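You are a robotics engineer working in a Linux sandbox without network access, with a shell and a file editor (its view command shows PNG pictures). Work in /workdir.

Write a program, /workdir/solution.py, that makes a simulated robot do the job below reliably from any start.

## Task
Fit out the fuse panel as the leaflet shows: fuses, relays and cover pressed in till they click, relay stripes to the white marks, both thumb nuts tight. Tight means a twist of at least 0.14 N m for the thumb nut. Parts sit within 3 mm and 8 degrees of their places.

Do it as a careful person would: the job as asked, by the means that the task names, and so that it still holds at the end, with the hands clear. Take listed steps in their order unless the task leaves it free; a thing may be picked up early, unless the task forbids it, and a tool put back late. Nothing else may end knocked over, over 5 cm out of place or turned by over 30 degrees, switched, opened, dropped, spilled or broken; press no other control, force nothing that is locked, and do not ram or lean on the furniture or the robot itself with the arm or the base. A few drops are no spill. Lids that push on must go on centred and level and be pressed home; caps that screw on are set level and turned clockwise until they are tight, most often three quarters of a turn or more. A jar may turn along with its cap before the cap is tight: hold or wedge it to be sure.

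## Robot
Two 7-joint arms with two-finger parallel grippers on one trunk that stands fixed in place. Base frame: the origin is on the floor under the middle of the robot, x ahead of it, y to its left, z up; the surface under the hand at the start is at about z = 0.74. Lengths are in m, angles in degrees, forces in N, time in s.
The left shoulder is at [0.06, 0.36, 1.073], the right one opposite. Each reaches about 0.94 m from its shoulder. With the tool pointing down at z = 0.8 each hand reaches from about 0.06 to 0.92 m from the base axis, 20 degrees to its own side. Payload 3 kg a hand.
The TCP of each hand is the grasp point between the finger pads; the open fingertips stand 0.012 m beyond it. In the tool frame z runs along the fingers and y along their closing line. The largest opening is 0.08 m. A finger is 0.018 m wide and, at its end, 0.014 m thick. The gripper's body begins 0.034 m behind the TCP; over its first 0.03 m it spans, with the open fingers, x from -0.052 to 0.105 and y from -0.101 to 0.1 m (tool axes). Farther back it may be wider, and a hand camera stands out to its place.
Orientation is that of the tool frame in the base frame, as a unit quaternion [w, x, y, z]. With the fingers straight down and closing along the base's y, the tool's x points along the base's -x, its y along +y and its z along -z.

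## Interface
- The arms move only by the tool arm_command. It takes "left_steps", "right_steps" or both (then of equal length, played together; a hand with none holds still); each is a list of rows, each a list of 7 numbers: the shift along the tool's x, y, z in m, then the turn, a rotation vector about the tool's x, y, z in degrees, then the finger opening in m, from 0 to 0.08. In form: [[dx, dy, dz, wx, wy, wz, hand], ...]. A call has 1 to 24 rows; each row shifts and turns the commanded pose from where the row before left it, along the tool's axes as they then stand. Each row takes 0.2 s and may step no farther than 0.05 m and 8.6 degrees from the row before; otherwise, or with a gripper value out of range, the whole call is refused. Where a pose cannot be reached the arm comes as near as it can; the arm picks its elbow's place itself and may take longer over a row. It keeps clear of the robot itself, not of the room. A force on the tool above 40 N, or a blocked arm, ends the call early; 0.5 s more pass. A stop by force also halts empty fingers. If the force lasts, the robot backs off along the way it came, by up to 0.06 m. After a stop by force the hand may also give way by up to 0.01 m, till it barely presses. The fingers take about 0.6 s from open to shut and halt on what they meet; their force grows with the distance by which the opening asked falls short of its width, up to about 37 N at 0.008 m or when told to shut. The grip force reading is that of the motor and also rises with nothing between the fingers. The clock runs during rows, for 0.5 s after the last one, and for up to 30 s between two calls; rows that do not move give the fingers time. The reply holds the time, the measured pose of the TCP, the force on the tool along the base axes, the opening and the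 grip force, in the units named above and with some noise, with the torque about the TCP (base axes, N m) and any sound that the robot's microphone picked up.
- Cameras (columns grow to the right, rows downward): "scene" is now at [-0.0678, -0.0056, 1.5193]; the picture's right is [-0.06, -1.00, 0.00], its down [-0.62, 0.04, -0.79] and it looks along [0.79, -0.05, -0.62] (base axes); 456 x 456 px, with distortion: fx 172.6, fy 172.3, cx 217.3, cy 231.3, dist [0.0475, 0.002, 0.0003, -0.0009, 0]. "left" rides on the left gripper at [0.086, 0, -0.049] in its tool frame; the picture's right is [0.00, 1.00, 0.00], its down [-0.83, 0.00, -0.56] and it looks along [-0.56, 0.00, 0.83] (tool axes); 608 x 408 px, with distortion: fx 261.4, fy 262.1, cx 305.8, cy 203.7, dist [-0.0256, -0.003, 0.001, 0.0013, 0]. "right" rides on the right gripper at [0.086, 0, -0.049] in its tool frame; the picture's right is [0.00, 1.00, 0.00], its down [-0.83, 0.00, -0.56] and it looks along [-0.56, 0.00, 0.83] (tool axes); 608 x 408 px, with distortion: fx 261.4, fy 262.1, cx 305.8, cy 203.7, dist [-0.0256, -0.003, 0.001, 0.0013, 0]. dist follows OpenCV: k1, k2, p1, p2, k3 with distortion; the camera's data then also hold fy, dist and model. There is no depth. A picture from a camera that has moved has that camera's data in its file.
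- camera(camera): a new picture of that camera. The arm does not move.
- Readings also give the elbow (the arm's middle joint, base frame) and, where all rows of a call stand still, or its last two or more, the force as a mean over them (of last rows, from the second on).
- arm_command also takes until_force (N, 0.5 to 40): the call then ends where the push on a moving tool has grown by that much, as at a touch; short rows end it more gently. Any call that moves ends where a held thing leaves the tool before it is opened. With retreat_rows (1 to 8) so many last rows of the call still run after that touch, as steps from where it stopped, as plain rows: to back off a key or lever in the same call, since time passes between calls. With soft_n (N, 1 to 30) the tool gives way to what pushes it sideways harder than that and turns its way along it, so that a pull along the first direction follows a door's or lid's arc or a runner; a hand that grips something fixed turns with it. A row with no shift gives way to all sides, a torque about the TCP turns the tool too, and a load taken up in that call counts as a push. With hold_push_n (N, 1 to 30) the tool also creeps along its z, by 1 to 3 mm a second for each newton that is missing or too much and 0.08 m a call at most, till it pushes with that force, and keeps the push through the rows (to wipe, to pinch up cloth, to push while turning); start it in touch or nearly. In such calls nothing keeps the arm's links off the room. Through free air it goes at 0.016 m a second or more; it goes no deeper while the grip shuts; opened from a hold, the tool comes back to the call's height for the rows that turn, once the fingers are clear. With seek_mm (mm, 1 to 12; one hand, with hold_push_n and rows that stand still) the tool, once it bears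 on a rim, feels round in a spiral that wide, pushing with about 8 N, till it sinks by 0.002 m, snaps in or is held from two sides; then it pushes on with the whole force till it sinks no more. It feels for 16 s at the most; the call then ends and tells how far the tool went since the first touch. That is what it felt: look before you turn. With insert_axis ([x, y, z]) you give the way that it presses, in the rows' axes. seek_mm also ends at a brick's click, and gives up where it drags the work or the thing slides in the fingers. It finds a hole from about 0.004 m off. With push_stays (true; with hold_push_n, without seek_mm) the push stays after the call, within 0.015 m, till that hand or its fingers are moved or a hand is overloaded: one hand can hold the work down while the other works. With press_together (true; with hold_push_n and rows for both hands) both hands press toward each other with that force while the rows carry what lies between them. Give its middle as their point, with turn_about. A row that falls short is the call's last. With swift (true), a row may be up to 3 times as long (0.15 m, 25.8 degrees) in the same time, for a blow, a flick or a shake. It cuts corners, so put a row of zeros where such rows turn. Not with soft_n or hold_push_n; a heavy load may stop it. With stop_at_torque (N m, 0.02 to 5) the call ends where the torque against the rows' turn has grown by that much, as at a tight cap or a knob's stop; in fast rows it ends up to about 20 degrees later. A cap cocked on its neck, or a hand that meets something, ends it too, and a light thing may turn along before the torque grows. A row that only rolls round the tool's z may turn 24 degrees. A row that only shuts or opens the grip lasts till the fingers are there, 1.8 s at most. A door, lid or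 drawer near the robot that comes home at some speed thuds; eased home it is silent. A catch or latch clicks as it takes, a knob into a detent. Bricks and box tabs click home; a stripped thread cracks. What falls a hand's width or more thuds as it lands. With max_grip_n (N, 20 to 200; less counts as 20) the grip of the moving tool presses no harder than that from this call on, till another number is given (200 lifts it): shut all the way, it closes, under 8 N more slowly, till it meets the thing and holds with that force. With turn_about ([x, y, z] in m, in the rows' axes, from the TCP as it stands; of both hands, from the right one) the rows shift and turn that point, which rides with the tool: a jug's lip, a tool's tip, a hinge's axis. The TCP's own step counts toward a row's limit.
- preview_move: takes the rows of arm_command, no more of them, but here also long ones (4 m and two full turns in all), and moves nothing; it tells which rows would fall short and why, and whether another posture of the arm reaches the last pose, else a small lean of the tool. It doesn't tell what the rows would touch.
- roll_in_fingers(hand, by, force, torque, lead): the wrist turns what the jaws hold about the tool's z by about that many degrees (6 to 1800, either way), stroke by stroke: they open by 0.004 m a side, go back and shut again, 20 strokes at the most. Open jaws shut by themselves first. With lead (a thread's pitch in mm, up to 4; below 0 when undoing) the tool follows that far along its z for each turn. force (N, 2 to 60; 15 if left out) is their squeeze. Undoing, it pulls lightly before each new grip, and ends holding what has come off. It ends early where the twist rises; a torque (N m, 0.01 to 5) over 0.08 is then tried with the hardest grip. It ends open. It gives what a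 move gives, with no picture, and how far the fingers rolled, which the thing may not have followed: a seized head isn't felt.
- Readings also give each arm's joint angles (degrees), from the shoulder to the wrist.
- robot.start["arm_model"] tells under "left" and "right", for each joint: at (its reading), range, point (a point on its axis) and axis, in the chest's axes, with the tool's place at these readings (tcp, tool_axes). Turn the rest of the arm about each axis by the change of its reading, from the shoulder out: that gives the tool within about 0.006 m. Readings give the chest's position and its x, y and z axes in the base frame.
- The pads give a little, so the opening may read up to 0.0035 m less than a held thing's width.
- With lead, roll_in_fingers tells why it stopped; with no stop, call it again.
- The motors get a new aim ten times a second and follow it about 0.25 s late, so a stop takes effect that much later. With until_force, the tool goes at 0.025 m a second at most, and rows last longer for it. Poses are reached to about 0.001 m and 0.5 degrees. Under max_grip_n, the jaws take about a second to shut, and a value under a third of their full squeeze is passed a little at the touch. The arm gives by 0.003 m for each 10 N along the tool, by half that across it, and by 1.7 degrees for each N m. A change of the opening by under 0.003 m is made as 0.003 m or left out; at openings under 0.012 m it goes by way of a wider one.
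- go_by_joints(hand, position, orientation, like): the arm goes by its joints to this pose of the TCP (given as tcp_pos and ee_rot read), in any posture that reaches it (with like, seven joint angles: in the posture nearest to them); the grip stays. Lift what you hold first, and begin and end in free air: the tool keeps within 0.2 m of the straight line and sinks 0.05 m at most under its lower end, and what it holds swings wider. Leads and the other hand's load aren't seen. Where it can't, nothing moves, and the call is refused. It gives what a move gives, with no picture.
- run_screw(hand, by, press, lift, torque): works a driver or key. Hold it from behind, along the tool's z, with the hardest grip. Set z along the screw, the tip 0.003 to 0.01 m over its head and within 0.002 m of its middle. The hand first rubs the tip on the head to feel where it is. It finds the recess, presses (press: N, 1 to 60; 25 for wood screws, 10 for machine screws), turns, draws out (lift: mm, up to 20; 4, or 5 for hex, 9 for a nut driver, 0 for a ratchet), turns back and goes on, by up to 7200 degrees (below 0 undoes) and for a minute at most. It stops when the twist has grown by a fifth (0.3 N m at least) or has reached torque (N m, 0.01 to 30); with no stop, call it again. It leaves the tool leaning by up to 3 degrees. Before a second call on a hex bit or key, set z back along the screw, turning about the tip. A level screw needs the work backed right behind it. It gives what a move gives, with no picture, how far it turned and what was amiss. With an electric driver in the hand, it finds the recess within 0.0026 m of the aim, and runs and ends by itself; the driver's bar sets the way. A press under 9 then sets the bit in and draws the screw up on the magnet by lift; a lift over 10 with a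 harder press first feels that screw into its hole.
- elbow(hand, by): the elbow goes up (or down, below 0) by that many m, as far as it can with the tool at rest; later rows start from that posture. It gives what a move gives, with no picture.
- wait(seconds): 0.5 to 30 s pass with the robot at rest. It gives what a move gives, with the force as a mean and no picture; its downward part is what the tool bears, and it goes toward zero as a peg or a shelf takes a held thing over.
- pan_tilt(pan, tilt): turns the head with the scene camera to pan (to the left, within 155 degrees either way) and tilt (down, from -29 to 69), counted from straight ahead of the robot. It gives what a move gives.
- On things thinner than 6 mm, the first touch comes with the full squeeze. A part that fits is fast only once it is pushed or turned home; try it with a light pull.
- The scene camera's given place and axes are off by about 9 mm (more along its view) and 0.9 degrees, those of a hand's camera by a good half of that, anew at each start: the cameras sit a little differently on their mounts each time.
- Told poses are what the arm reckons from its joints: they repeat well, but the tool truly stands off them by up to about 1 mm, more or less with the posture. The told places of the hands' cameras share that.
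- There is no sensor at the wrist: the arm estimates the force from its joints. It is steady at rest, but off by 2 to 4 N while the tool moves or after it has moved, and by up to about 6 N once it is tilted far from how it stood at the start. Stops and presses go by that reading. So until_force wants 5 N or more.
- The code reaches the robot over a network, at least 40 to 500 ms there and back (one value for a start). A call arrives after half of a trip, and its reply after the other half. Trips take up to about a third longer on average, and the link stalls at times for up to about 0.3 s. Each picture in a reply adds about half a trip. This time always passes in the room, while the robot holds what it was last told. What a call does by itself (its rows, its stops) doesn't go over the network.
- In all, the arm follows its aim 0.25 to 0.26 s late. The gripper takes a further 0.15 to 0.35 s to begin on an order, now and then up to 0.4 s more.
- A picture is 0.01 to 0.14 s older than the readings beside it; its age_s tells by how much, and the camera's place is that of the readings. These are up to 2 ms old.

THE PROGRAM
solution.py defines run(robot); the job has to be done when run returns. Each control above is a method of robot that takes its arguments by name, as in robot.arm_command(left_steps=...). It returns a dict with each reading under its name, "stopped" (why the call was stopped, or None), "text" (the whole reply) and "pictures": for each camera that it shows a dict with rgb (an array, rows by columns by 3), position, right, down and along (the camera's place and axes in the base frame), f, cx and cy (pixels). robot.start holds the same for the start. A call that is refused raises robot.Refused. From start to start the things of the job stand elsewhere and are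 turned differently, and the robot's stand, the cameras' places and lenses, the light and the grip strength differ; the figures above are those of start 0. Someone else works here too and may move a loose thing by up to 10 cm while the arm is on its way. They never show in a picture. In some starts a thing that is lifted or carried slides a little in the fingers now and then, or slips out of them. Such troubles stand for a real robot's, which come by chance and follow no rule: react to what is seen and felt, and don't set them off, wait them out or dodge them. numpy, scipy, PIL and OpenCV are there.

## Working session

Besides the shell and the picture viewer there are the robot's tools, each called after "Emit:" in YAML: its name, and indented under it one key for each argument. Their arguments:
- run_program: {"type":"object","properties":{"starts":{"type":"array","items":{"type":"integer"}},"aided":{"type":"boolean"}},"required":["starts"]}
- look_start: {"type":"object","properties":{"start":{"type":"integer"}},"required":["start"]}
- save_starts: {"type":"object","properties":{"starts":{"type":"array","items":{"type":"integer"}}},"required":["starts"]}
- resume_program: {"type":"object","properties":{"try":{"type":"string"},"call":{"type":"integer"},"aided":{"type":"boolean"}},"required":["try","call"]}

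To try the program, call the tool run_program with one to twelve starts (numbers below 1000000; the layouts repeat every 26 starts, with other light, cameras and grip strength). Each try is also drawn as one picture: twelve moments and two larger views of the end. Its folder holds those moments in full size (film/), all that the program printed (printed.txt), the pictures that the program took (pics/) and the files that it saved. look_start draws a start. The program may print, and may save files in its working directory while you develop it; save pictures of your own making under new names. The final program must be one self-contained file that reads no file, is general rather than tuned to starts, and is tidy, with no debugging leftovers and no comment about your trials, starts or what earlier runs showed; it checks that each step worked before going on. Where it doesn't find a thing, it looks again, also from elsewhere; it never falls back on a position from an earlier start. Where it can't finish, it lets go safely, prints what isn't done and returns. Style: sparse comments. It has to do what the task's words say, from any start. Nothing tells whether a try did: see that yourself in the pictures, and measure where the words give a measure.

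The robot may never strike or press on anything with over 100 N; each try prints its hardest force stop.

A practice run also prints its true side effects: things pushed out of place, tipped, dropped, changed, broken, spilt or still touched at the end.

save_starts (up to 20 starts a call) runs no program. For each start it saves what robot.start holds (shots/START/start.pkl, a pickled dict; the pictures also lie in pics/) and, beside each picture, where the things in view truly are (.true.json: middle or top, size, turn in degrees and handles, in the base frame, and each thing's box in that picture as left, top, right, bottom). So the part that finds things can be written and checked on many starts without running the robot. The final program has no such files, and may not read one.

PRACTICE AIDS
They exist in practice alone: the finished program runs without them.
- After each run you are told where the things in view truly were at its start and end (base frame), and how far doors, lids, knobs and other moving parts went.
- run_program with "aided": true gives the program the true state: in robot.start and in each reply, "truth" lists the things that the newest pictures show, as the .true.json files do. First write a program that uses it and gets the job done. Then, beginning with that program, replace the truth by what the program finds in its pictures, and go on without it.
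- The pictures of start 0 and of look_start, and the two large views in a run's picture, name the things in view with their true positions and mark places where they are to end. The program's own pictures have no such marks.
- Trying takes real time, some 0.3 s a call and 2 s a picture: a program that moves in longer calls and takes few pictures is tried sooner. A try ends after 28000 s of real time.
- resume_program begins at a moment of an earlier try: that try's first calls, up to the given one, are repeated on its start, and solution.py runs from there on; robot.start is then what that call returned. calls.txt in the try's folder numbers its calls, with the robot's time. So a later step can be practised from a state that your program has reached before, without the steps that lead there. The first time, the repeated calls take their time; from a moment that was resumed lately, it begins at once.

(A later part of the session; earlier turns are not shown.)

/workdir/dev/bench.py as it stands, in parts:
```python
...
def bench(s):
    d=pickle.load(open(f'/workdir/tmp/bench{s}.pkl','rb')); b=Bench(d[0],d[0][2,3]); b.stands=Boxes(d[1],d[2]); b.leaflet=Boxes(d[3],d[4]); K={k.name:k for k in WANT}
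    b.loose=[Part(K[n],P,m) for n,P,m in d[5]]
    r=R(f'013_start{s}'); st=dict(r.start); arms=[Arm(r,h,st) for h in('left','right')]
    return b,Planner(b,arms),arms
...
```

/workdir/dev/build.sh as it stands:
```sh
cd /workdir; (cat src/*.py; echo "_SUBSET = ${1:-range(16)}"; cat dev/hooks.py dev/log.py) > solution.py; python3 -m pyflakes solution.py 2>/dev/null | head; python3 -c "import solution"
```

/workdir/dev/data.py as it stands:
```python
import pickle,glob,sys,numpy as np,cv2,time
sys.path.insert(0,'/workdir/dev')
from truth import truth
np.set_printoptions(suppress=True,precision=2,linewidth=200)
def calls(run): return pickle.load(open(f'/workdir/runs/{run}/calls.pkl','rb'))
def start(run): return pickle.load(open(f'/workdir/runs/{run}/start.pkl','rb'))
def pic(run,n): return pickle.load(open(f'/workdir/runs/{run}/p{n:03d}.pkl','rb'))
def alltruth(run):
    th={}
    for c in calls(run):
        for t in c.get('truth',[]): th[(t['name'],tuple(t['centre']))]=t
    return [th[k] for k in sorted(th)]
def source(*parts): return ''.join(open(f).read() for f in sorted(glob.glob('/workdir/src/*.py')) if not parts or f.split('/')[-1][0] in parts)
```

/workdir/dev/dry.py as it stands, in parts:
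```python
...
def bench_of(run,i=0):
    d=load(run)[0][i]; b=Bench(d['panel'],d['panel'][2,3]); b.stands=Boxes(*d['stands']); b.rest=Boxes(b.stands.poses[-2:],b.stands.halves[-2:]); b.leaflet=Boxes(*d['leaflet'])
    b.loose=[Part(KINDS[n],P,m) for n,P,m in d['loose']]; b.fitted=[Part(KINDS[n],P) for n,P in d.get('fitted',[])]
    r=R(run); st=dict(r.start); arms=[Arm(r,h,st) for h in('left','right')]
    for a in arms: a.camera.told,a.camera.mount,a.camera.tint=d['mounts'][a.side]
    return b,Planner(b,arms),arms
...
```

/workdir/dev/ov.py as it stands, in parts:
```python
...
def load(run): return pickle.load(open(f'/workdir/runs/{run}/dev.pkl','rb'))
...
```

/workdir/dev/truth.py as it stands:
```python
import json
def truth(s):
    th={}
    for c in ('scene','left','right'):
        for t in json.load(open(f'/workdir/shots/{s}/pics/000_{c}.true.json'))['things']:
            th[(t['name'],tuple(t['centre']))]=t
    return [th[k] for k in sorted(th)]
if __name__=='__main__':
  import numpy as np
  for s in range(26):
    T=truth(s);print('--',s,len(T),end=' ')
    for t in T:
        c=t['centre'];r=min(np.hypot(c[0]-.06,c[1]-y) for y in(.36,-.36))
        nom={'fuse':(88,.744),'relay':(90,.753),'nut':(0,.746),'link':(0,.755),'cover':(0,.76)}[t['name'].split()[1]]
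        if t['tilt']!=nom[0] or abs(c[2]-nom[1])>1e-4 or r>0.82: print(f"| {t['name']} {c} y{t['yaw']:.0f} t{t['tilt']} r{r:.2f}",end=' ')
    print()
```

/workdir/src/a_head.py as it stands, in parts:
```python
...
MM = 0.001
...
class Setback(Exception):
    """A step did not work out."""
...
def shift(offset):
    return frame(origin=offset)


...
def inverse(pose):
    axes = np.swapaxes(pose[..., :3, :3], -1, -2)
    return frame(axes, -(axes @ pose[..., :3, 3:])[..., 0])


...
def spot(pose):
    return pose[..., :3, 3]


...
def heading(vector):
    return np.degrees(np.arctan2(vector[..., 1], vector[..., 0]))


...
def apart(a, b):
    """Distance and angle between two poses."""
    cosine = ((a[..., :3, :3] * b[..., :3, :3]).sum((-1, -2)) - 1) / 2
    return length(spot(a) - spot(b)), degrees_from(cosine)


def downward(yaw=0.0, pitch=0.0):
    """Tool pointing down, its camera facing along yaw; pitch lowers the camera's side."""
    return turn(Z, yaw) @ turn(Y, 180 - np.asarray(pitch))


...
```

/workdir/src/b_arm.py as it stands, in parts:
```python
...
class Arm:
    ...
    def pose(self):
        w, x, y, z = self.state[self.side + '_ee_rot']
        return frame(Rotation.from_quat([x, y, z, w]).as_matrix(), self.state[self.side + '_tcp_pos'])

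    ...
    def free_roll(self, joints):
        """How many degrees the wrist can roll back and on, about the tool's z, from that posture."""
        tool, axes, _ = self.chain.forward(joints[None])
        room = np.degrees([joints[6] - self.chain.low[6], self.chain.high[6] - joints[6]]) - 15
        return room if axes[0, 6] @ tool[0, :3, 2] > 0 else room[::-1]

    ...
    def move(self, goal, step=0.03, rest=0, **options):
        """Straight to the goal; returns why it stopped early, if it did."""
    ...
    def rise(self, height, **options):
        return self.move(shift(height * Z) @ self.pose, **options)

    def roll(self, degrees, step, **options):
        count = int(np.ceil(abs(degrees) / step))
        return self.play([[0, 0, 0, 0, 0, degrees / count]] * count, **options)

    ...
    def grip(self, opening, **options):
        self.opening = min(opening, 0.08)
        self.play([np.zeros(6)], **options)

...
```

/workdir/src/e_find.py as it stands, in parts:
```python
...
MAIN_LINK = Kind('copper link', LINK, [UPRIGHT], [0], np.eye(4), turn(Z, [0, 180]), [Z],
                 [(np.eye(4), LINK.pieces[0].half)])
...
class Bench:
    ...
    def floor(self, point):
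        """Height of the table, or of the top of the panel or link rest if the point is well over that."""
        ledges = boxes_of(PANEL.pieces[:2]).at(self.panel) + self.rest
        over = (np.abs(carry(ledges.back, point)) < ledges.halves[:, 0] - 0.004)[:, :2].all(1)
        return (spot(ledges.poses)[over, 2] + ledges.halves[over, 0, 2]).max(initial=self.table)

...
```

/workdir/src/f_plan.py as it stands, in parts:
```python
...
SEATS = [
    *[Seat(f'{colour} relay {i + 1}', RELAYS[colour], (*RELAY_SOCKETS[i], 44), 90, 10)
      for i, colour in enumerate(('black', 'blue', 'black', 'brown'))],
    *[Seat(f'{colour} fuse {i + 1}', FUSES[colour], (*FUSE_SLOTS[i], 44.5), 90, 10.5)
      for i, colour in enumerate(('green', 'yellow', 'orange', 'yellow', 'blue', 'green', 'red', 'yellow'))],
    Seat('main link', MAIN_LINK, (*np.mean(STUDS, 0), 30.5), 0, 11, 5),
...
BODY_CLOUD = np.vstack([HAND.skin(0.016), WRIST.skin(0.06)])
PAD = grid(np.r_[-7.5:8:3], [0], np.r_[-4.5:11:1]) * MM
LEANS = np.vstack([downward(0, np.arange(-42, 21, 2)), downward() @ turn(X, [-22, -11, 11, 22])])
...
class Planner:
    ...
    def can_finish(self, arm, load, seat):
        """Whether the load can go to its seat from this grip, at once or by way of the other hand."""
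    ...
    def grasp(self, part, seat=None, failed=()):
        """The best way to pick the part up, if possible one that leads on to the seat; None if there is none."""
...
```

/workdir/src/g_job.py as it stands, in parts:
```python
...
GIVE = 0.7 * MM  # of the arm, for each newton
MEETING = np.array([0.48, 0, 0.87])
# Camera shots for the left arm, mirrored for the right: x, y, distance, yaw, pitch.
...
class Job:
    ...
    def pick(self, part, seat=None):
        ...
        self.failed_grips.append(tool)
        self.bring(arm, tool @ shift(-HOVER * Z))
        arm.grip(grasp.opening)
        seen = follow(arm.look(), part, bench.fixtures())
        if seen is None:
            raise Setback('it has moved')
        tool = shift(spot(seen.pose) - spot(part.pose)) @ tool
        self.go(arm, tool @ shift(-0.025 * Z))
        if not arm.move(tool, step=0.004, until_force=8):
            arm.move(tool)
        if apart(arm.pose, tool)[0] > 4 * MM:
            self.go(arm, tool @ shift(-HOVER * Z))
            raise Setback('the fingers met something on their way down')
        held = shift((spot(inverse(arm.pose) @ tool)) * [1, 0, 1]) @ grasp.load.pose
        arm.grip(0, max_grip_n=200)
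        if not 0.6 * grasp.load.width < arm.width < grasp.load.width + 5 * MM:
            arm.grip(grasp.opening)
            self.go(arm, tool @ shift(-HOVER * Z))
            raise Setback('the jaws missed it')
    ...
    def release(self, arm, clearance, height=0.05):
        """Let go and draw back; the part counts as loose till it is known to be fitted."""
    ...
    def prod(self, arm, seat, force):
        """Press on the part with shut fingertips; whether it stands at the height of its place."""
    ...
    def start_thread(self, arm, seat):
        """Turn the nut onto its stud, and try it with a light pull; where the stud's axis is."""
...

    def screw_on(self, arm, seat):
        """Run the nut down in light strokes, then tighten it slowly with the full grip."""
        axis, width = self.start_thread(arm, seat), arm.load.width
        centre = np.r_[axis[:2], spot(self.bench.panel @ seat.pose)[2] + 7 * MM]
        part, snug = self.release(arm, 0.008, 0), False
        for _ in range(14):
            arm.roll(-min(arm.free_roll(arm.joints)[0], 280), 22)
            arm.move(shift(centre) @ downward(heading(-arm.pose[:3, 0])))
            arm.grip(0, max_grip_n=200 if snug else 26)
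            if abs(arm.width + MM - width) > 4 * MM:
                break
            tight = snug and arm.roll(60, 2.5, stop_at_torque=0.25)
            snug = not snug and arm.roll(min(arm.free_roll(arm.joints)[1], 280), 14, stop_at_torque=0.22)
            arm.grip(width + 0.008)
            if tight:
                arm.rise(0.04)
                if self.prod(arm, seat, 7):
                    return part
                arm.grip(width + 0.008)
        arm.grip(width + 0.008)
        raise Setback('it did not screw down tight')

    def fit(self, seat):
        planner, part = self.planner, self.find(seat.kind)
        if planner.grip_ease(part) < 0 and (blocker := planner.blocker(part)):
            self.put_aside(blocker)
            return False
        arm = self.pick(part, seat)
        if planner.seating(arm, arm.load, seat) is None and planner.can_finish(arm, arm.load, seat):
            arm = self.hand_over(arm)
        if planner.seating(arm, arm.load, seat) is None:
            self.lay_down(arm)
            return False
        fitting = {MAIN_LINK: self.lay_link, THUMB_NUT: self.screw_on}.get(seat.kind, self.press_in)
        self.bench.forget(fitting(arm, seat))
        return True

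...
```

```bash
cd /workdir; ls runs/011_start0 runs/018_start15 | head -40; cut -c1-220 runs/011_start0/printed.txt | tail -40; cd dev; python3 -c "
from data import *
cs=calls('018_start15')
for c in cs[::-1]:
    if 'truth' in c:
        for t in c['truth']:
            if 'nut' in str(t.get('name')): print(t)
        break
"
```

```text
runs/011_start0:
calls.txt
film
film.png
pics
printed.txt
solution.py

runs/018_start15:
calls.pkl
calls.txt
dev.pkl
film
film.png
p000.pkl
p001.pkl
p002.pkl
p003.pkl
p004.pkl
p005.pkl
p006.pkl
p007.pkl
p008.pkl
p009.pkl
p010.pkl
p011.pkl
p012.pkl
p013.pkl
p014.pkl
p015.pkl
p016.pkl
p017.pkl
p018.pkl
p019.pkl
p020.pkl
p021.pkl
p022.pkl
p023.pkl
p024.pkl
p025.pkl
   truth ([0.639, -0.167, 0.778], 97.0, 0, [0.772, 0.785])
ROLL 0.2 252.5 [0.6385, -0.1668, 0.7887] [2.0, 0.2, 0.1] [0.08, 0.34, 0.05] 0.031 35.6 fingers rolled: 90.0 | strokes: 2
   truth ([0.639, -0.167, 0.778], 96.0, 0, [0.772, 0.785])
ROLL 0.3 262.4 [0.6402, -0.1653, 0.789] [2.3, 0.0, 0.5] [0.16, 0.43, 0.05] 0.031 112.6 fingers rolled: 90.0 | strokes: 2
   truth ([0.639, -0.167, 0.778], 96.0, 0, [0.772, 0.785])
ROLL 0.4 285.9 [0.6398, -0.1681, 0.7896] [1.7, 0.0, 0.3] [0.15, 0.3, 0.03] 0.03 86.2 fingers rolled: 90.0 | strokes: 2
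   truth ([0.639, -0.167, 0.778], 95.0, 0, [0.772, 0.785])
ROLL 0.6 301.5 [0.6389, -0.1671, 0.789] [0.4, 0.5, 0.1] [-0.08, 0.31, 0.06] 0.032 111.3 fingers rolled: 90.0 | strokes: 2
   truth ([0.639, -0.167, 0.778], 95.0, 0, [0.772, 0.785])
RAW [] [0.6392, -0.1672, 0.789] [3.3, 0.0, 0.2] [-0.12, 0.18, 0.09] 0.0188 36.8 111.2 303.8 
RAW [] [0.6393, -0.1672, 0.789] [-0.9, -0.1, 1.8] [-0.01, 0.44, 0.27] 0.0188 37.1 110.5 305.4 
   truth ([0.639, -0.167, 0.778], 94.0, 0, [0.772, 0.785])
RAW [] [0.6392, -0.1672, 0.789] [-0.4, 0.3, 2.1] [-0.07, 0.35, 0.3] 0.0188 36.9 109.8 307.4 
   truth ([0.639, -0.167, 0.778], 93.0, 0, [0.772, 0.785])
RAW [] [0.6392, -0.1671, 0.789] [2.1, -0.1, 1.1] [0.06, 0.4, 0.3] 0.0188 36.9 111.6 309.5 
   truth ([0.639, -0.167, 0.778], 91.0, 0, [0.772, 0.785])
RAW [] [0.6392, -0.1671, 0.789] [1.4, 0.9, 0.8] [0.06, 0.39, 0.27] 0.0188 36.8 111.4 311.6 
   truth ([0.639, -0.167, 0.778], 89.0, 0, [0.772, 0.785])
RAW [] [0.6392, -0.1671, 0.7889] [0.6, 0.3, 0.7] [-0.04, 0.38, 0.41] 0.0188 36.8 112.3 313.6 
   truth ([0.639, -0.167, 0.778], 88.0, 0, [0.772, 0.785])
RAW [] [0.6391, -0.1671, 0.7889] [1.8, 0.5, 0.3] [-0.07, 0.35, 0.34] 0.0188 37.2 112.8 315.5 
   truth ([0.639, -0.167, 0.778], 86.0, 0, [0.772, 0.785])
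RAW [] [0.6391, -0.1671, 0.7889] [1.8, 0.5, 0.7] [-0.32, 0.14, 0.55] 0.0188 36.6 114.0 317.6 
   truth ([0.639, -0.167, 0.778], 84.0, 0, [0.772, 0.785])
RAW [] [0.6391, -0.1671, 0.7889] [1.0, -0.4, 0.9] [0.16, 0.26, 0.42] 0.0191 36.7 114.9 319.6 
   truth ([0.639, -0.167, 0.778], 84.0, 0, [0.772, 0.785])
{'name': 'thumb nut', 'centre': [0.639, -0.067, 0.778], 'size': [0.021, 0.021, 0.013], 'yaw': 146.0, 'tilt': 0, 'foot_top_z': [0.772, 0.785]}
{'name': 'thumb nut', 'centre': [0.691, -0.067, 0.778], 'size': [0.021, 0.021, 0.013], 'yaw': -143.0, 'tilt': 0, 'foot_top_z': [0.772, 0.785]}
```

```bash
cd /workdir; awk '/>> screw_on right/{f=1} f' runs/018_start15/trace.txt | grep -v "arm_co . 1 0.0[0-9]" | cut -c1-200 | tail -62
```

```text
[249]   arm_co r 2 0.0279  t 468.9 [0.6891, -0.0669, 0.8274] F [0.9, 0.2, -0.3] Mz -0.24 w 0.0278 q [15, 44, 12, 92, -11, 46, -163]  
[249] >> prod right thumb nut 2 7
[250]   arm_co r 1 0.0  t 470.4 [0.6894, -0.067, 0.8275] F [0.4, -0.1, 0.4] Mz -0.18 w 0.0 q [15, 44, 12, 92, -11, 46, -163]  
[251]   arm_co r 1 0.0  t 471.3 [0.6908, -0.0656, 0.8152] F [0.6, -0.6, 0.9] Mz -0.11 w 0.0 q [15, 46, 12, 91, -12, 45, -162]  
[252]   arm_co r 9 0.0 {'until_force': 7} t 473.6 [0.6906, -0.066, 0.7974] F [0.2, -0.5, 0.3] Mz 0.04 w 0.0 q [15, 47, 12, 90, -12, 44, -162]  stopped in row 8 (right hand): FORCE; 's line, as far alo
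[253]   arm_co r 2 0.0  t 474.6 [0.6911, -0.066, 0.8475] F [1.9, -0.1, -1.6] Mz -0.08 w 0.0 q [14, 42, 13, 92, -12, 48, -162]  
[253] << prod  = True
[253] << screw_on  = <thumb nut m0.65 [691.0, -67.4, 786.5] z[0.01, -0.0, -1.0] x[-0.63, -0.78, -0.0] w0.0>
[253] << fit  = True
[253] >> fit fuse cover
[253] >> inspect <fuse cover m0.96 [871.3, 357.3, 759.8] z[-0.0, -0.0, -1.0] x[0.66, 0.75, -0.0] w0.0>
[254]   go_by_ r 0   t 479.2 [0.4204, -0.4198, 1.0203] F [1.9, 0.1, 1.6] Mz -0.19 w 0.0 q [-6, -29, -4, 156, -2, 53, -8] like [-5, -29, -4, 155, -2, 53, -8] 
[255]   go_by_ l 0   t 482.5 [0.8189, 0.3854, 0.9208] F [-0.4, -0.6, 0.8] Mz -0.07 w 0.0 q [-2, 48, 0, 68, 0, 64, -32] like [-1, 48, -2, 68, 2, 64, -33] 
[258]   picture 24 left
[259]   go_by_ l 0   t 488.5 [0.8278, 0.277, 0.9046] F [0.7, 0.2, 1.5] Mz -0.26 w 0.0797 q [11, 49, -5, 70, -9, 57, 73] like [10, 49, -3, 70, -10, 57, 74] 
[261]   picture 25 left
[261] << inspect  = <fuse cover m1.22 [873.0, 356.8, 759.3] z[-0.0, 0.0, -1.0] x[0.66, 0.75, 0.0] w0.0>
[261] >> pick <fuse cover m1.22 [873.0, 356.8, 759.3] z[-0.0, 0.0, -1.0] x[0.66, 0.75, 0.0] w0.0> fuse cover
[261]    grasp G(s3.3 left T([872.1, 355.8, 767.3] yaw-131 tilt10) open59 <fuse cover m0.00 [-0.0, 0.0, 8.1] z[-0.17, -0.0, 0.98] x[0.98, 0.0, 0.17] w45.0>)
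[262]   go_by_ l 0   t 496.1 [0.867, 0.3499, 0.8802] F [0.3, -0.2, 1.0] Mz -0.15 w 0.0797 q [2, 59, 0, 56, -9, 59, -124] like [4, 60, -3, 55, -7, 59, -126] 
[263]   arm_co l 3 0.08  t 497.6 [0.8673, 0.3502, 0.811] F [0.1, -0.9, 2.5] Mz -0.14 w 0.0797 q [2, 66, 0, 53, -10, 55, -124]  
[266]   picture 26 left
[266] << follow <fuse cover m1.22 [873.0, 356.8, 759.3] z[-0.0, 0.0, -1.0] x[0.66, 0.75, 0.0] w0.0> = <fuse cover m0.87 [873.3, 356.4, 759.0] z[-0.0, -0.01, -1.0] x[0.66, 0.76, -0.01] w0.0>
[268]   arm_co l 7 0.05899999999999997 {'until_force': 8} t 502.8 [0.8724, 0.3556, 0.7672] F [-1.4, 0.4, 2.4] Mz -0.05 w 0.0586 q [2, 75, 0, 44, -10, 55, -124]  
[270]   arm_co l 1 0.0 {'max_grip_n': 200} t 505.6 [0.8727, 0.3555, 0.7665] F [1.3, -1.8, 1.0] Mz 0.03 w 0.0454 q [2, 75, 0, 43, -10, 56, -124]  
[271]   arm_co l 4 0.0 {'until_force': 25} t 507.1 [0.8728, 0.3554, 0.7803] F [-0.5, -0.2, 0.2] Mz -0.25 w 0.0454 q [2, 73, 0, 46, -10, 56, -124]  
[272]   arm_co l 2 0.0  t 508.1 [0.87, 0.3529, 0.8196] F [-1.0, -2.5, 0.4] Mz -0.08 w 0.0454 q [2, 67, 0, 51, -10, 56, -124]  
[272] << pick  = left
[272] >> press_in left fuse cover
[272] >> offer left fuse cover 0.0090
[273]   arm_co l 3 0.0  t 509.5 [0.8707, 0.353, 0.88] F [1.0, -0.6, 0.8] Mz -0.05 w 0.0454 q [2, 61, 1, 53, -10, 61, -124]  
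[274]   go_by_ l 0   t 513.4 [0.4196, 0.4203, 1.0205] F [0.0, -0.4, 0.0] Mz 0.04 w 0.0454 q [-6, -29, -4, 156, -2, 54, -8] like [-5, -29, -4, 155, -2, 53, -7] 
[275]   go_by_ l 0   t 516.1 [0.6285, 0.0745, 0.8798] F [-0.1, 1.0, 1.9] Mz -0.03 w 0.0454 q [25, 31, 4, 103, -14, 51, -52] like [26, 31, 2, 103, -13, 51, -53] 
[276]   arm_co l 2 0.0  t 517.1 [0.6292, 0.0746, 0.8395] F [-1.0, -0.4, 1.7] Mz 0.13 w 0.0454 q [25, 35, 4, 103, -14, 48, -52]  
[277]   arm_co l 1 0.0  t 518.0 [0.6295, 0.0746, 0.8399] F [-1.1, -0.5, 1.5] Mz 0.14 w 0.0454 q [25, 35, 4, 103, -14, 48, -52]  
[278]   picture 27 left
[278] << find_held <fuse cover m0.00 [-0.4, 0.0, 7.6] z[-0.17, -0.0, 0.98] x[0.98, 0.0, 0.17] w46.4> = <fuse cover m0.37 [-0.3, -0.0, 7.5] z[-0.17, 0.0, 0.98] x[0.98, 0.0, 0.17] w46.4>
[278] << panel_offset T([629.1, 75.6, 739.9] yaw-180 tilt180) = [0.0, 0.0, 0.0]
[279]   arm_co l 1 0.0  t 519.1 [0.6294, 0.0744, 0.8338] F [-1.3, 0.0, 1.1] Mz 0.11 w 0.0454 q [25, 36, 3, 103, -15, 47, -51]  
[280]   arm_co l 2 0.0  t 520.1 [0.6291, 0.0747, 0.8266] F [-1.5, 0.1, 1.1] Mz 0.16 w 0.0454 q [25, 37, 3, 103, -15, 47, -51]  
[281]   arm_co l 14 0.0 {'until_force': 7} t 523.1 [0.6291, 0.0748, 0.8] F [1.0, 0.6, 2.0] Mz -0.01 w 0.0454 q [25, 40, 3, 102, -15, 44, -50]  stopped in row 12 (left hand): FORCE; 's line, as far alo
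[282]   arm_co l 5 0.0  t 524.7 [0.6291, 0.0748, 0.8204] F [-1.8, -0.8, -0.2] Mz -0.15 w 0.0454 q [25, 37, 4, 103, -15, 46, -51]  
[283]   arm_co l 1 0.0  t 525.6 [0.6285, 0.0753, 0.8383] F [0.1, -0.1, 0.5] Mz -0.06 w 0.0454 q [25, 35, 4, 103, -15, 48, -51]  
[284]   arm_co l 1 0.0  t 526.4 [0.6286, 0.075, 0.8386] F [-0.4, -0.5, 1.1] Mz -0.07 w 0.0454 q [25, 35, 4, 103, -15, 48, -51]  
[285]   picture 28 left
[285] << find_held <fuse cover m0.37 [-0.3, -0.0, 7.5] z[-0.17, 0.0, 0.98] x[0.98, 0.0, 0.17] w46.4> = <fuse cover m0.35 [-0.3, -0.1, 7.3] z[-0.17, 0.0, 0.99] x[0.99, 0.0, 0.17] w46.4>
[285] << panel_offset T([629.1, 75.6, 739.9] yaw-180 tilt180) = [0.0, 0.0, 0.0]
[286]   arm_co l 1 0.0  t 527.5 [0.6294, 0.0743, 0.833] F [0.0, -1.3, 2.2] Mz -0.02 w 0.0454 q [25, 36, 4, 103, -15, 46, -51]  
[287]   arm_co l 1 0.0  t 528.4 [0.6293, 0.0748, 0.8279] F [-0.7, -0.6, 1.0] Mz -0.06 w 0.0454 q [25, 36, 4, 103, -15, 46, -51]  
[288]   arm_co l 14 0.0 {'until_force': 7} t 532.1 [0.6298, 0.074, 0.7887] F [-0.6, -1.1, 2.3] Mz -0.07 w 0.0454 q [25, 41, 3, 102, -16, 43, -50]  stopped in row 14 (left hand): FORCE; 's line, as far
[289]   arm_co l 13 0.0 {'until_force': 24} t 534.3 [0.6301, 0.0741, 0.787] F [-0.1, 0.3, 2.9] Mz -0.09 w 0.0454 q [25, 41, 4, 102, -16, 43, -50]  heard: snap | stopped in row 8 (left hand): FORCE; 's
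[291]   arm_co l 4 0.055400000000000005  t 536.9 [0.6291, 0.0746, 0.8368] F [0.4, 0.0, 2.1] Mz 0.05 w 0.0554 q [24, 35, 4, 103, -15, 47, -51]  
[291] << press_in  = <fuse cover m0.65 [630.0, 75.0, 779.7] z[0.0, -0.0, -1.0] x[-0.0, 1.0, -0.0] w0.0>
[291] << fit  = True
[291] >> stand_down 
[292]   go_by_ l 0   t 539.6 [0.4199, 0.42, 1.0202] F [-0.2, -0.6, 0.2] Mz -0.09 w 0.0554 q [-5, -29, -5, 156, -3, 53, -7] like [-5, -29, -4, 155, -2, 53, -7] 
[293]   go_by_ r 0   t 543.0 [0.6174, 0.0375, 0.9194] F [1.3, -0.7, 0.2] Mz 0.06 w 0.0 q [31, 33, 5, 94, -4, 53, 38] like [32, 33, 4, 94, -3, 53, 37] 
[296]   picture 29 right
[297]   go_by_ r 0   t 550.2 [0.6676, 0.0444, 0.9268] F [1.9, 0.5, 1.0] Mz -0.26 w 0.0799 q [34, 44, 5, 74, -19, 68, -65] like [35, 44, 2, 74, -17, 67, -66] 
[300]   picture 30 right
[301]   go_by_ r 0   t 556.1 [0.4198, -0.4199, 1.0206] F [0.3, 1.1, -0.3] Mz -0.09 w 0.0799 q [-5, -29, -4, 155, -2, 54, -7] like [-5, -29, -4, 155, -2, 53, -8] 
[301] real 581 cpu 46
```

```bash
cd /workdir; awk '/>> screw_on right/{f=1} f' runs/018_start15/trace.txt | grep "torque'\|hold_push" | sed 's/the commanded pose.*//; s/{.hold_push.*} t/HP t/' | cut -c1-200; grep -n "fingers rolled\|ROLL" runs/010_start0/printed.txt runs/009_start0/printed.txt | cut -c1-230 | head -20
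```

```text
[200]   arm_co r 23 0.0 HP t 363.6 [0.6909, -0.0673, 0.7914] F [-0.5, -3.9, 6.4] Mz -0.12 w 0.0189 q [55, 56, -37, 89, 41, 49, 72]  
[207]   arm_co r 19 0.0 {'stop_at_torque': 0.22} t 376.9 [0.6912, -0.0672, 0.7857] F [4.8, -2.5, 0.0] Mz -0.1 w 0.0197 q [54, 56, -36, 88, 40, 49, 69]  
[212]   arm_co r 19 0.0 {'stop_at_torque': 0.22} t 388.6 [0.6906, -0.0665, 0.7866] F [2.0, 2.7, -0.7] Mz -0.11 w 0.0203 q [55, 56, -37, 88, 40, 50, 69]  
[217]   arm_co r 19 0.0 {'stop_at_torque': 0.22} t 400.2 [0.6908, -0.067, 0.7858] F [0.5, 1.1, -3.5] Mz -0.05 w 0.0189 q [54, 56, -36, 88, 40, 49, 69]  
[222]   arm_co r 19 0.0 {'stop_at_torque': 0.22} t 413.7 [0.6907, -0.0668, 0.7863] F [-1.2, 0.9, -3.4] Mz 0.09 w 0.02 q [54, 56, -36, 88, 40, 50, 68]  
[227]   arm_co r 19 0.0 {'stop_at_torque': 0.22} t 425.5 [0.6904, -0.066, 0.7865] F [3.0, 3.2, -0.2] Mz 0.03 w 0.0189 q [55, 56, -36, 88, 40, 50, 69]  
[232]   arm_co r 19 0.0 {'stop_at_torque': 0.22} t 436.8 [0.6907, -0.0666, 0.7869] F [0.2, -3.4, 0.4] Mz -0.08 w 0.02 q [55, 56, -37, 88, 41, 50, 69]  
[237]   arm_co r 19 0.0 {'stop_at_torque': 0.22} t 448.6 [0.6907, -0.067, 0.7861] F [3.1, 2.6, -0.6] Mz 0.05 w 0.02 q [55, 56, -37, 88, 41, 50, 69]  
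[242]   arm_co r 19 0.0 {'stop_at_torque': 0.22} t 459.5 [0.6911, -0.0664, 0.7867] F [-3.7, 0.8, -0.1] Mz -0.06 w 0.0189 q [36, 49, -14, 90, 16, 43, -52]  stopped in row 11 (right hand): the torque gr
[247]   arm_co r 24 0.0 {'stop_at_torque': 0.25} t 466.6 [0.6898, -0.0667, 0.7876] F [-0.2, -1.0, 1.0] Mz -0.12 w 0.0189 q [16, 48, 11, 90, -12, 42, -162]  stopped in row 5 (right hand): the torque gr
runs/010_start0/printed.txt:15:ROLL 157.7 [0.6396, -0.167, 0.7912] [1.8, -0.4, 0.2] [0.16, 0.27, 0.12] 0.0323 116.0 fingers rolled: 1010.0 | strokes: 7
runs/010_start0/printed.txt:17:ROLL 219.9 [0.6403, -0.1677, 0.7887] [1.4, 0.8, 0.1] [-0.02, 0.34, 0.08] 0.032 115.3 fingers rolled: 900.0 | strokes: 6
runs/010_start0/printed.txt:19:ROLL 243.5 [0.6395, -0.1677, 0.7887] [1.2, -0.6, 0.3] [0.1, 0.22, -0.09] 0.0304 -41.6 fingers rolled: 45.0 | strokes: 2 | stopped: the twist at the wrist rose to the torque asked for
```

```bash
cd /workdir; python3 - <<'E'
import re
p='src/g_job.py'; s=open(p).read()
a=s.index('    def screw_on(self'); b=s.index('    def fit(self')
s=s[:a]+'''    def screw_on(self, arm, seat):
        """Run the nut down in strokes with a light grip, then try it slowly with the full one."""
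        def stroke(squeeze, degrees, step, torque):
            """A fresh hold and a turn; how far it went before the twist grew by the torque."""
            arm.roll(-min(arm.free_roll(arm.joints)[0], degrees + 5), 22)
            arm.move(shift(centre) @ downward(heading(-arm.pose[:3, 0])))
            arm.grip(0, max_grip_n=squeeze)
            start, holding = arm.pose, abs(arm.width + MM - width) < 4 * MM
            stopped = holding and arm.roll(min(arm.free_roll(arm.joints)[1], degrees), step, stop_at_torque=torque)
            arm.grip(width + 0.008)
            if not holding:
                arm.rise(0.04)
                raise Setback('the nut is not on its stud')
            return (heading((inverse(start) @ arm.pose)[:3, 0]) + 10) % 360 - 10, stopped

        axis, width = self.start_thread(arm, seat), arm.load.width
        centre = np.r_[axis[:2], spot(self.bench.panel @ seat.pose)[2] + 7 * MM]
        part, turned = self.release(arm, 0.008, 0), 0
        for _ in range(20):
            degrees, stopped = stroke(24, 280, 14, 0.28)
            turned += degrees
            if (stopped or turned > THREAD) and all(stroke(200, 30, 2.5, 0.24)[1] for _ in range(2)):
                arm.rise(0.04)
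                if self.prod(arm, seat, 7):
                    return part
                arm.grip(width + 0.008)
        raise Setback('it did not screw down tight')

'''+s[b:]
s=s.replace("MEETING = np","THREAD = 2000  # degrees from the thread's start to the seat\nMEETING = np")
s=s.replace('''        if not arm.move(tool, step=0.004, until_force=8):
            arm.move(tool)
        if apart(arm.pose, tool)[0] > 4 * MM:''','''        skim = part.kind is MAIN_LINK and spot(tool)[2] - bench.floor(spot(tool)) < 0.015
        goal = shift(-2.2 * MM * skim * Z) @ tool
        if not arm.move(goal, step=0.004, until_force=8):
            arm.move(goal)
        if apart(arm.pose, tool)[0] > 4 * MM:''')
open(p,'w').write(s)
E
grep -n "floor" src/f_plan.py; grep ">>\|<<\|!!\|grasp" runs/018_start16/trace.txt | cut -c1-230 | sed -n 22,50p
```

```text
37:def grasps(part, floor, face, half, askew):
58:        sunk = np.maximum(floor + 1.8 * MM - carry(poses, tips)[..., 2].min(1), 0)
142:        floor = self.bench.table if kind is MAIN_LINK else self.bench.floor(spot(part.pose))
146:            tools, areas = grasps(part, floor, face, np.array(half), askew)
[74] >> inspect <copper link m1.32 [562.3, -181.9, 741.3] z[-0.0, -0.0, -1.0] x[0.1, -0.99, 0.0] w0.0>
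[80] << inspect  = <copper link m1.57 [562.0, -182.0, 741.5] z[-0.0, -0.0, -1.0] x[0.11, -0.99, 0.0] w0.0>
[80] >> pick <copper link m1.57 [562.0, -182.0, 741.5] z[-0.0, -0.0, -1.0] x[0.11, -0.99, 0.0] w0.0> main link
[80]    grasp None
[80] !! SETBACK in pick <copper link m1.57 [562.0, -182.0, 741.5] z[-0.0, -0.0, -1.0] x[0.11, -0.99, 0.0] w0.0> main link : there is no room to grip it
[80] >> stand_down 
[81] >> fit main link
[81] >> inspect <copper link m1.57 [562.0, -182.0, 741.5] z[-0.0, -0.0, -1.0] x[0.11, -0.99, 0.0] w0.0>
[87] << inspect  = <copper link m1.54 [562.1, -182.1, 741.5] z[-0.0, -0.0, -1.0] x[0.11, -0.99, 0.0] w0.0>
[87] >> pick <copper link m1.54 [562.1, -182.1, 741.5] z[-0.0, -0.0, -1.0] x[0.11, -0.99, 0.0] w0.0> main link
[87]    grasp None
[87] !! SETBACK in pick <copper link m1.54 [562.1, -182.1, 741.5] z[-0.0, -0.0, -1.0] x[0.11, -0.99, 0.0] w0.0> main link : there is no room to grip it
[87] >> stand_down 
[88] >> fit main link
[88] >> inspect <copper link m1.54 [562.1, -182.1, 741.5] z[-0.0, -0.0, -1.0] x[0.11, -0.99, 0.0] w0.0>
[94] << inspect  = <copper link m1.51 [562.1, -182.0, 741.4] z[-0.0, -0.0, -1.0] x[0.11, -0.99, 0.0] w0.0>
[94] >> pick <copper link m1.51 [562.1, -182.0, 741.4] z[-0.0, -0.0, -1.0] x[0.11, -0.99, 0.0] w0.0> main link
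[94]    grasp None
[94] !! SETBACK in pick <copper link m1.51 [562.1, -182.0, 741.4] z[-0.0, -0.0, -1.0] x[0.11, -0.99, 0.0] w0.0> main link : there is no room to grip it
[94] >> stand_down 
[95] >> fit main link
[95] >> inspect <copper link m1.51 [562.1, -182.0, 741.4] z[-0.0, -0.0, -1.0] x[0.11, -0.99, 0.0] w0.0>
[101] << inspect  = <copper link m1.49 [562.3, -181.9, 741.4] z[-0.0, -0.0, -1.0] x[0.11, -0.99, 0.0] w0.0>
[101] >> pick <copper link m1.49 [562.3, -181.9, 741.4] z[-0.0, -0.0, -1.0] x[0.11, -0.99, 0.0] w0.0> main link
[101]    grasp None
[101] !! SETBACK in pick <copper link m1.49 [562.3, -181.9, 741.4] z[-0.0, -0.0, -1.0] x[0.11, -0.99, 0.0] w0.0> main link : there is no room to grip it
[101] >> stand_down 
[102] >> fit main link
[102] >> inspect <copper link m1.49 [562.3, -181.9, 741.4] z[-0.0, -0.0, -1.0] x[0.11, -0.99, 0.0] w0.0>
```

```bash
cd /workdir; python3 - <<'E'
p='src/g_job.py'; s=open(p).read()
s=s.replace('''        skim = part.kind is MAIN_LINK and spot(tool)[2] - bench.floor(spot(tool)) < 0.015
        goal = shift(-2.2 * MM * skim * Z) @ tool
        if not arm.move(goal, step=0.004, until_force=8):
            arm.move(goal)
''','''        if not arm.move(tool, step=0.004, until_force=8):
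            arm.move(tool)
''')
open(p,'w').write(s)
p='src/f_plan.py'; s=open(p).read()
s=s.replace("floor = self.bench.table if kind is MAIN_LINK else self.bench.floor(spot(part.pose))","floor = self.bench.table - 0.5 * MM if kind is MAIN_LINK else self.bench.floor(spot(part.pose)) + 1.8 * MM")
s=s.replace("sunk = np.maximum(floor + 1.8 * MM - carry","sunk = np.maximum(floor - carry")
s=s.replace("np.r_[-4.5:11:1]","np.r_[-4.5:12:1]")
open(p,'w').write(s)
E
cd dev; cat > t1.py <<'E'
from dry import *
b,pl,arms=bench_of('018_start16',-1)
for p in b.loose:
    if p.kind is MAIN_LINK:
        g=pl.grasp(p,SEATS[12]); print(spot(p.pose), g.score, g.arm.side, spot(g.tool), spot(g.load.pose), g.load.pose[:3,2], pl.can_finish(g.arm,g.load,SEATS[12]))
b,pl,arms=bench_of('018_start16',0)
for p in b.loose:
    if p.kind is MAIN_LINK:
        g=pl.grasp(p,SEATS[12]); print(spot(p.pose), g.score, g.arm.side, spot(g.tool), spot(g.load.pose), g.load.pose[:3,2], pl.can_finish(g.arm,g.load,SEATS[12]))
E
python3 t1.py; python3 dry.py 018_start15 018_start16 017_start12; cat truth.py; nproc
```

```text
[ 0.56 -0.18  0.74] 0.5008156496982715 right [ 0.56 -0.18  0.75] [-0.    0.    0.01] [ 0. -0.  1.] True
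[ 0.51 -0.21  0.76] 2.3427026386792167 right [ 0.51 -0.21  0.77] [-0.    0.    0.01] [ 0. -0.  1.] True
018_start15 16 black relay [ 85 -22] m1.42 d1.8 s3.5 lay | black relay [ 87 -29] m1.27 d2.0 s3.5 lay | green fuse [77 12] m1.07 d0.8 s1.2 lay | fuse cover [87 36] m0.96 d3.1 s3.4 | green fuse [60 26] m0.90 d1.5 s2.8 lay | yellow fuse [80 -4] m0.88 d1.2 s2.0 lay
018_start16 16 black relay [79 -1] m1.30 d0.7 s3.4 lay | yellow fuse [80 -9] m1.17 d0.7 s2.1 lay | blue fuse [82  7] m1.04 d1.3 s0.9 lay | green fuse [56  6] m0.98 d1.0 s2.7 lay
017_start12 16 blue fuse [60  4] m1.30 d0.8 s1.2 | yellow fuse [79 17] m1.19 d0.6 s0.9 | blue relay [ 82 -27] m1.18 d0.8 s3.6 lay | yellow fuse [81  7] m1.14 d1.2 NOGRASP | green fuse [87 21] m1.09 d0.6 s-1.5 lay | green fuse [81  2] m0.96 d0.6 NOGRASP
import json
def truth(s):
    th={}
    for c in ('scene','left','right'):
        for t in json.load(open(f'/workdir/shots/{s}/pics/000_{c}.true.json'))['things']:
            th[(t['name'],tuple(t['centre']))]=t
    return [th[k] for k in sorted(th)]
if __name__=='__main__':
  import numpy as np
  for s in range(26):
    T=truth(s);print('--',s,len(T),end=' ')
    for t in T:
        c=t['centre'];r=min(np.hypot(c[0]-.06,c[1]-y) for y in(.36,-.36))
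        nom={'fuse':(88,.744),'relay':(90,.753),'nut':(0,.746),'link':(0,.755),'cover':(0,.76)}[t['name'].split()[1]]
        if t['tilt']!=nom[0] or abs(c[2]-nom[1])>1e-4 or r>0.82: print(f"| {t['name']} {c} y{t['yaw']:.0f} t{t['tilt']} r{r:.2f}",end=' ')
    print()
2
```

```bash
cd /workdir; sh dev/build.sh
```

```text
(no output)
```

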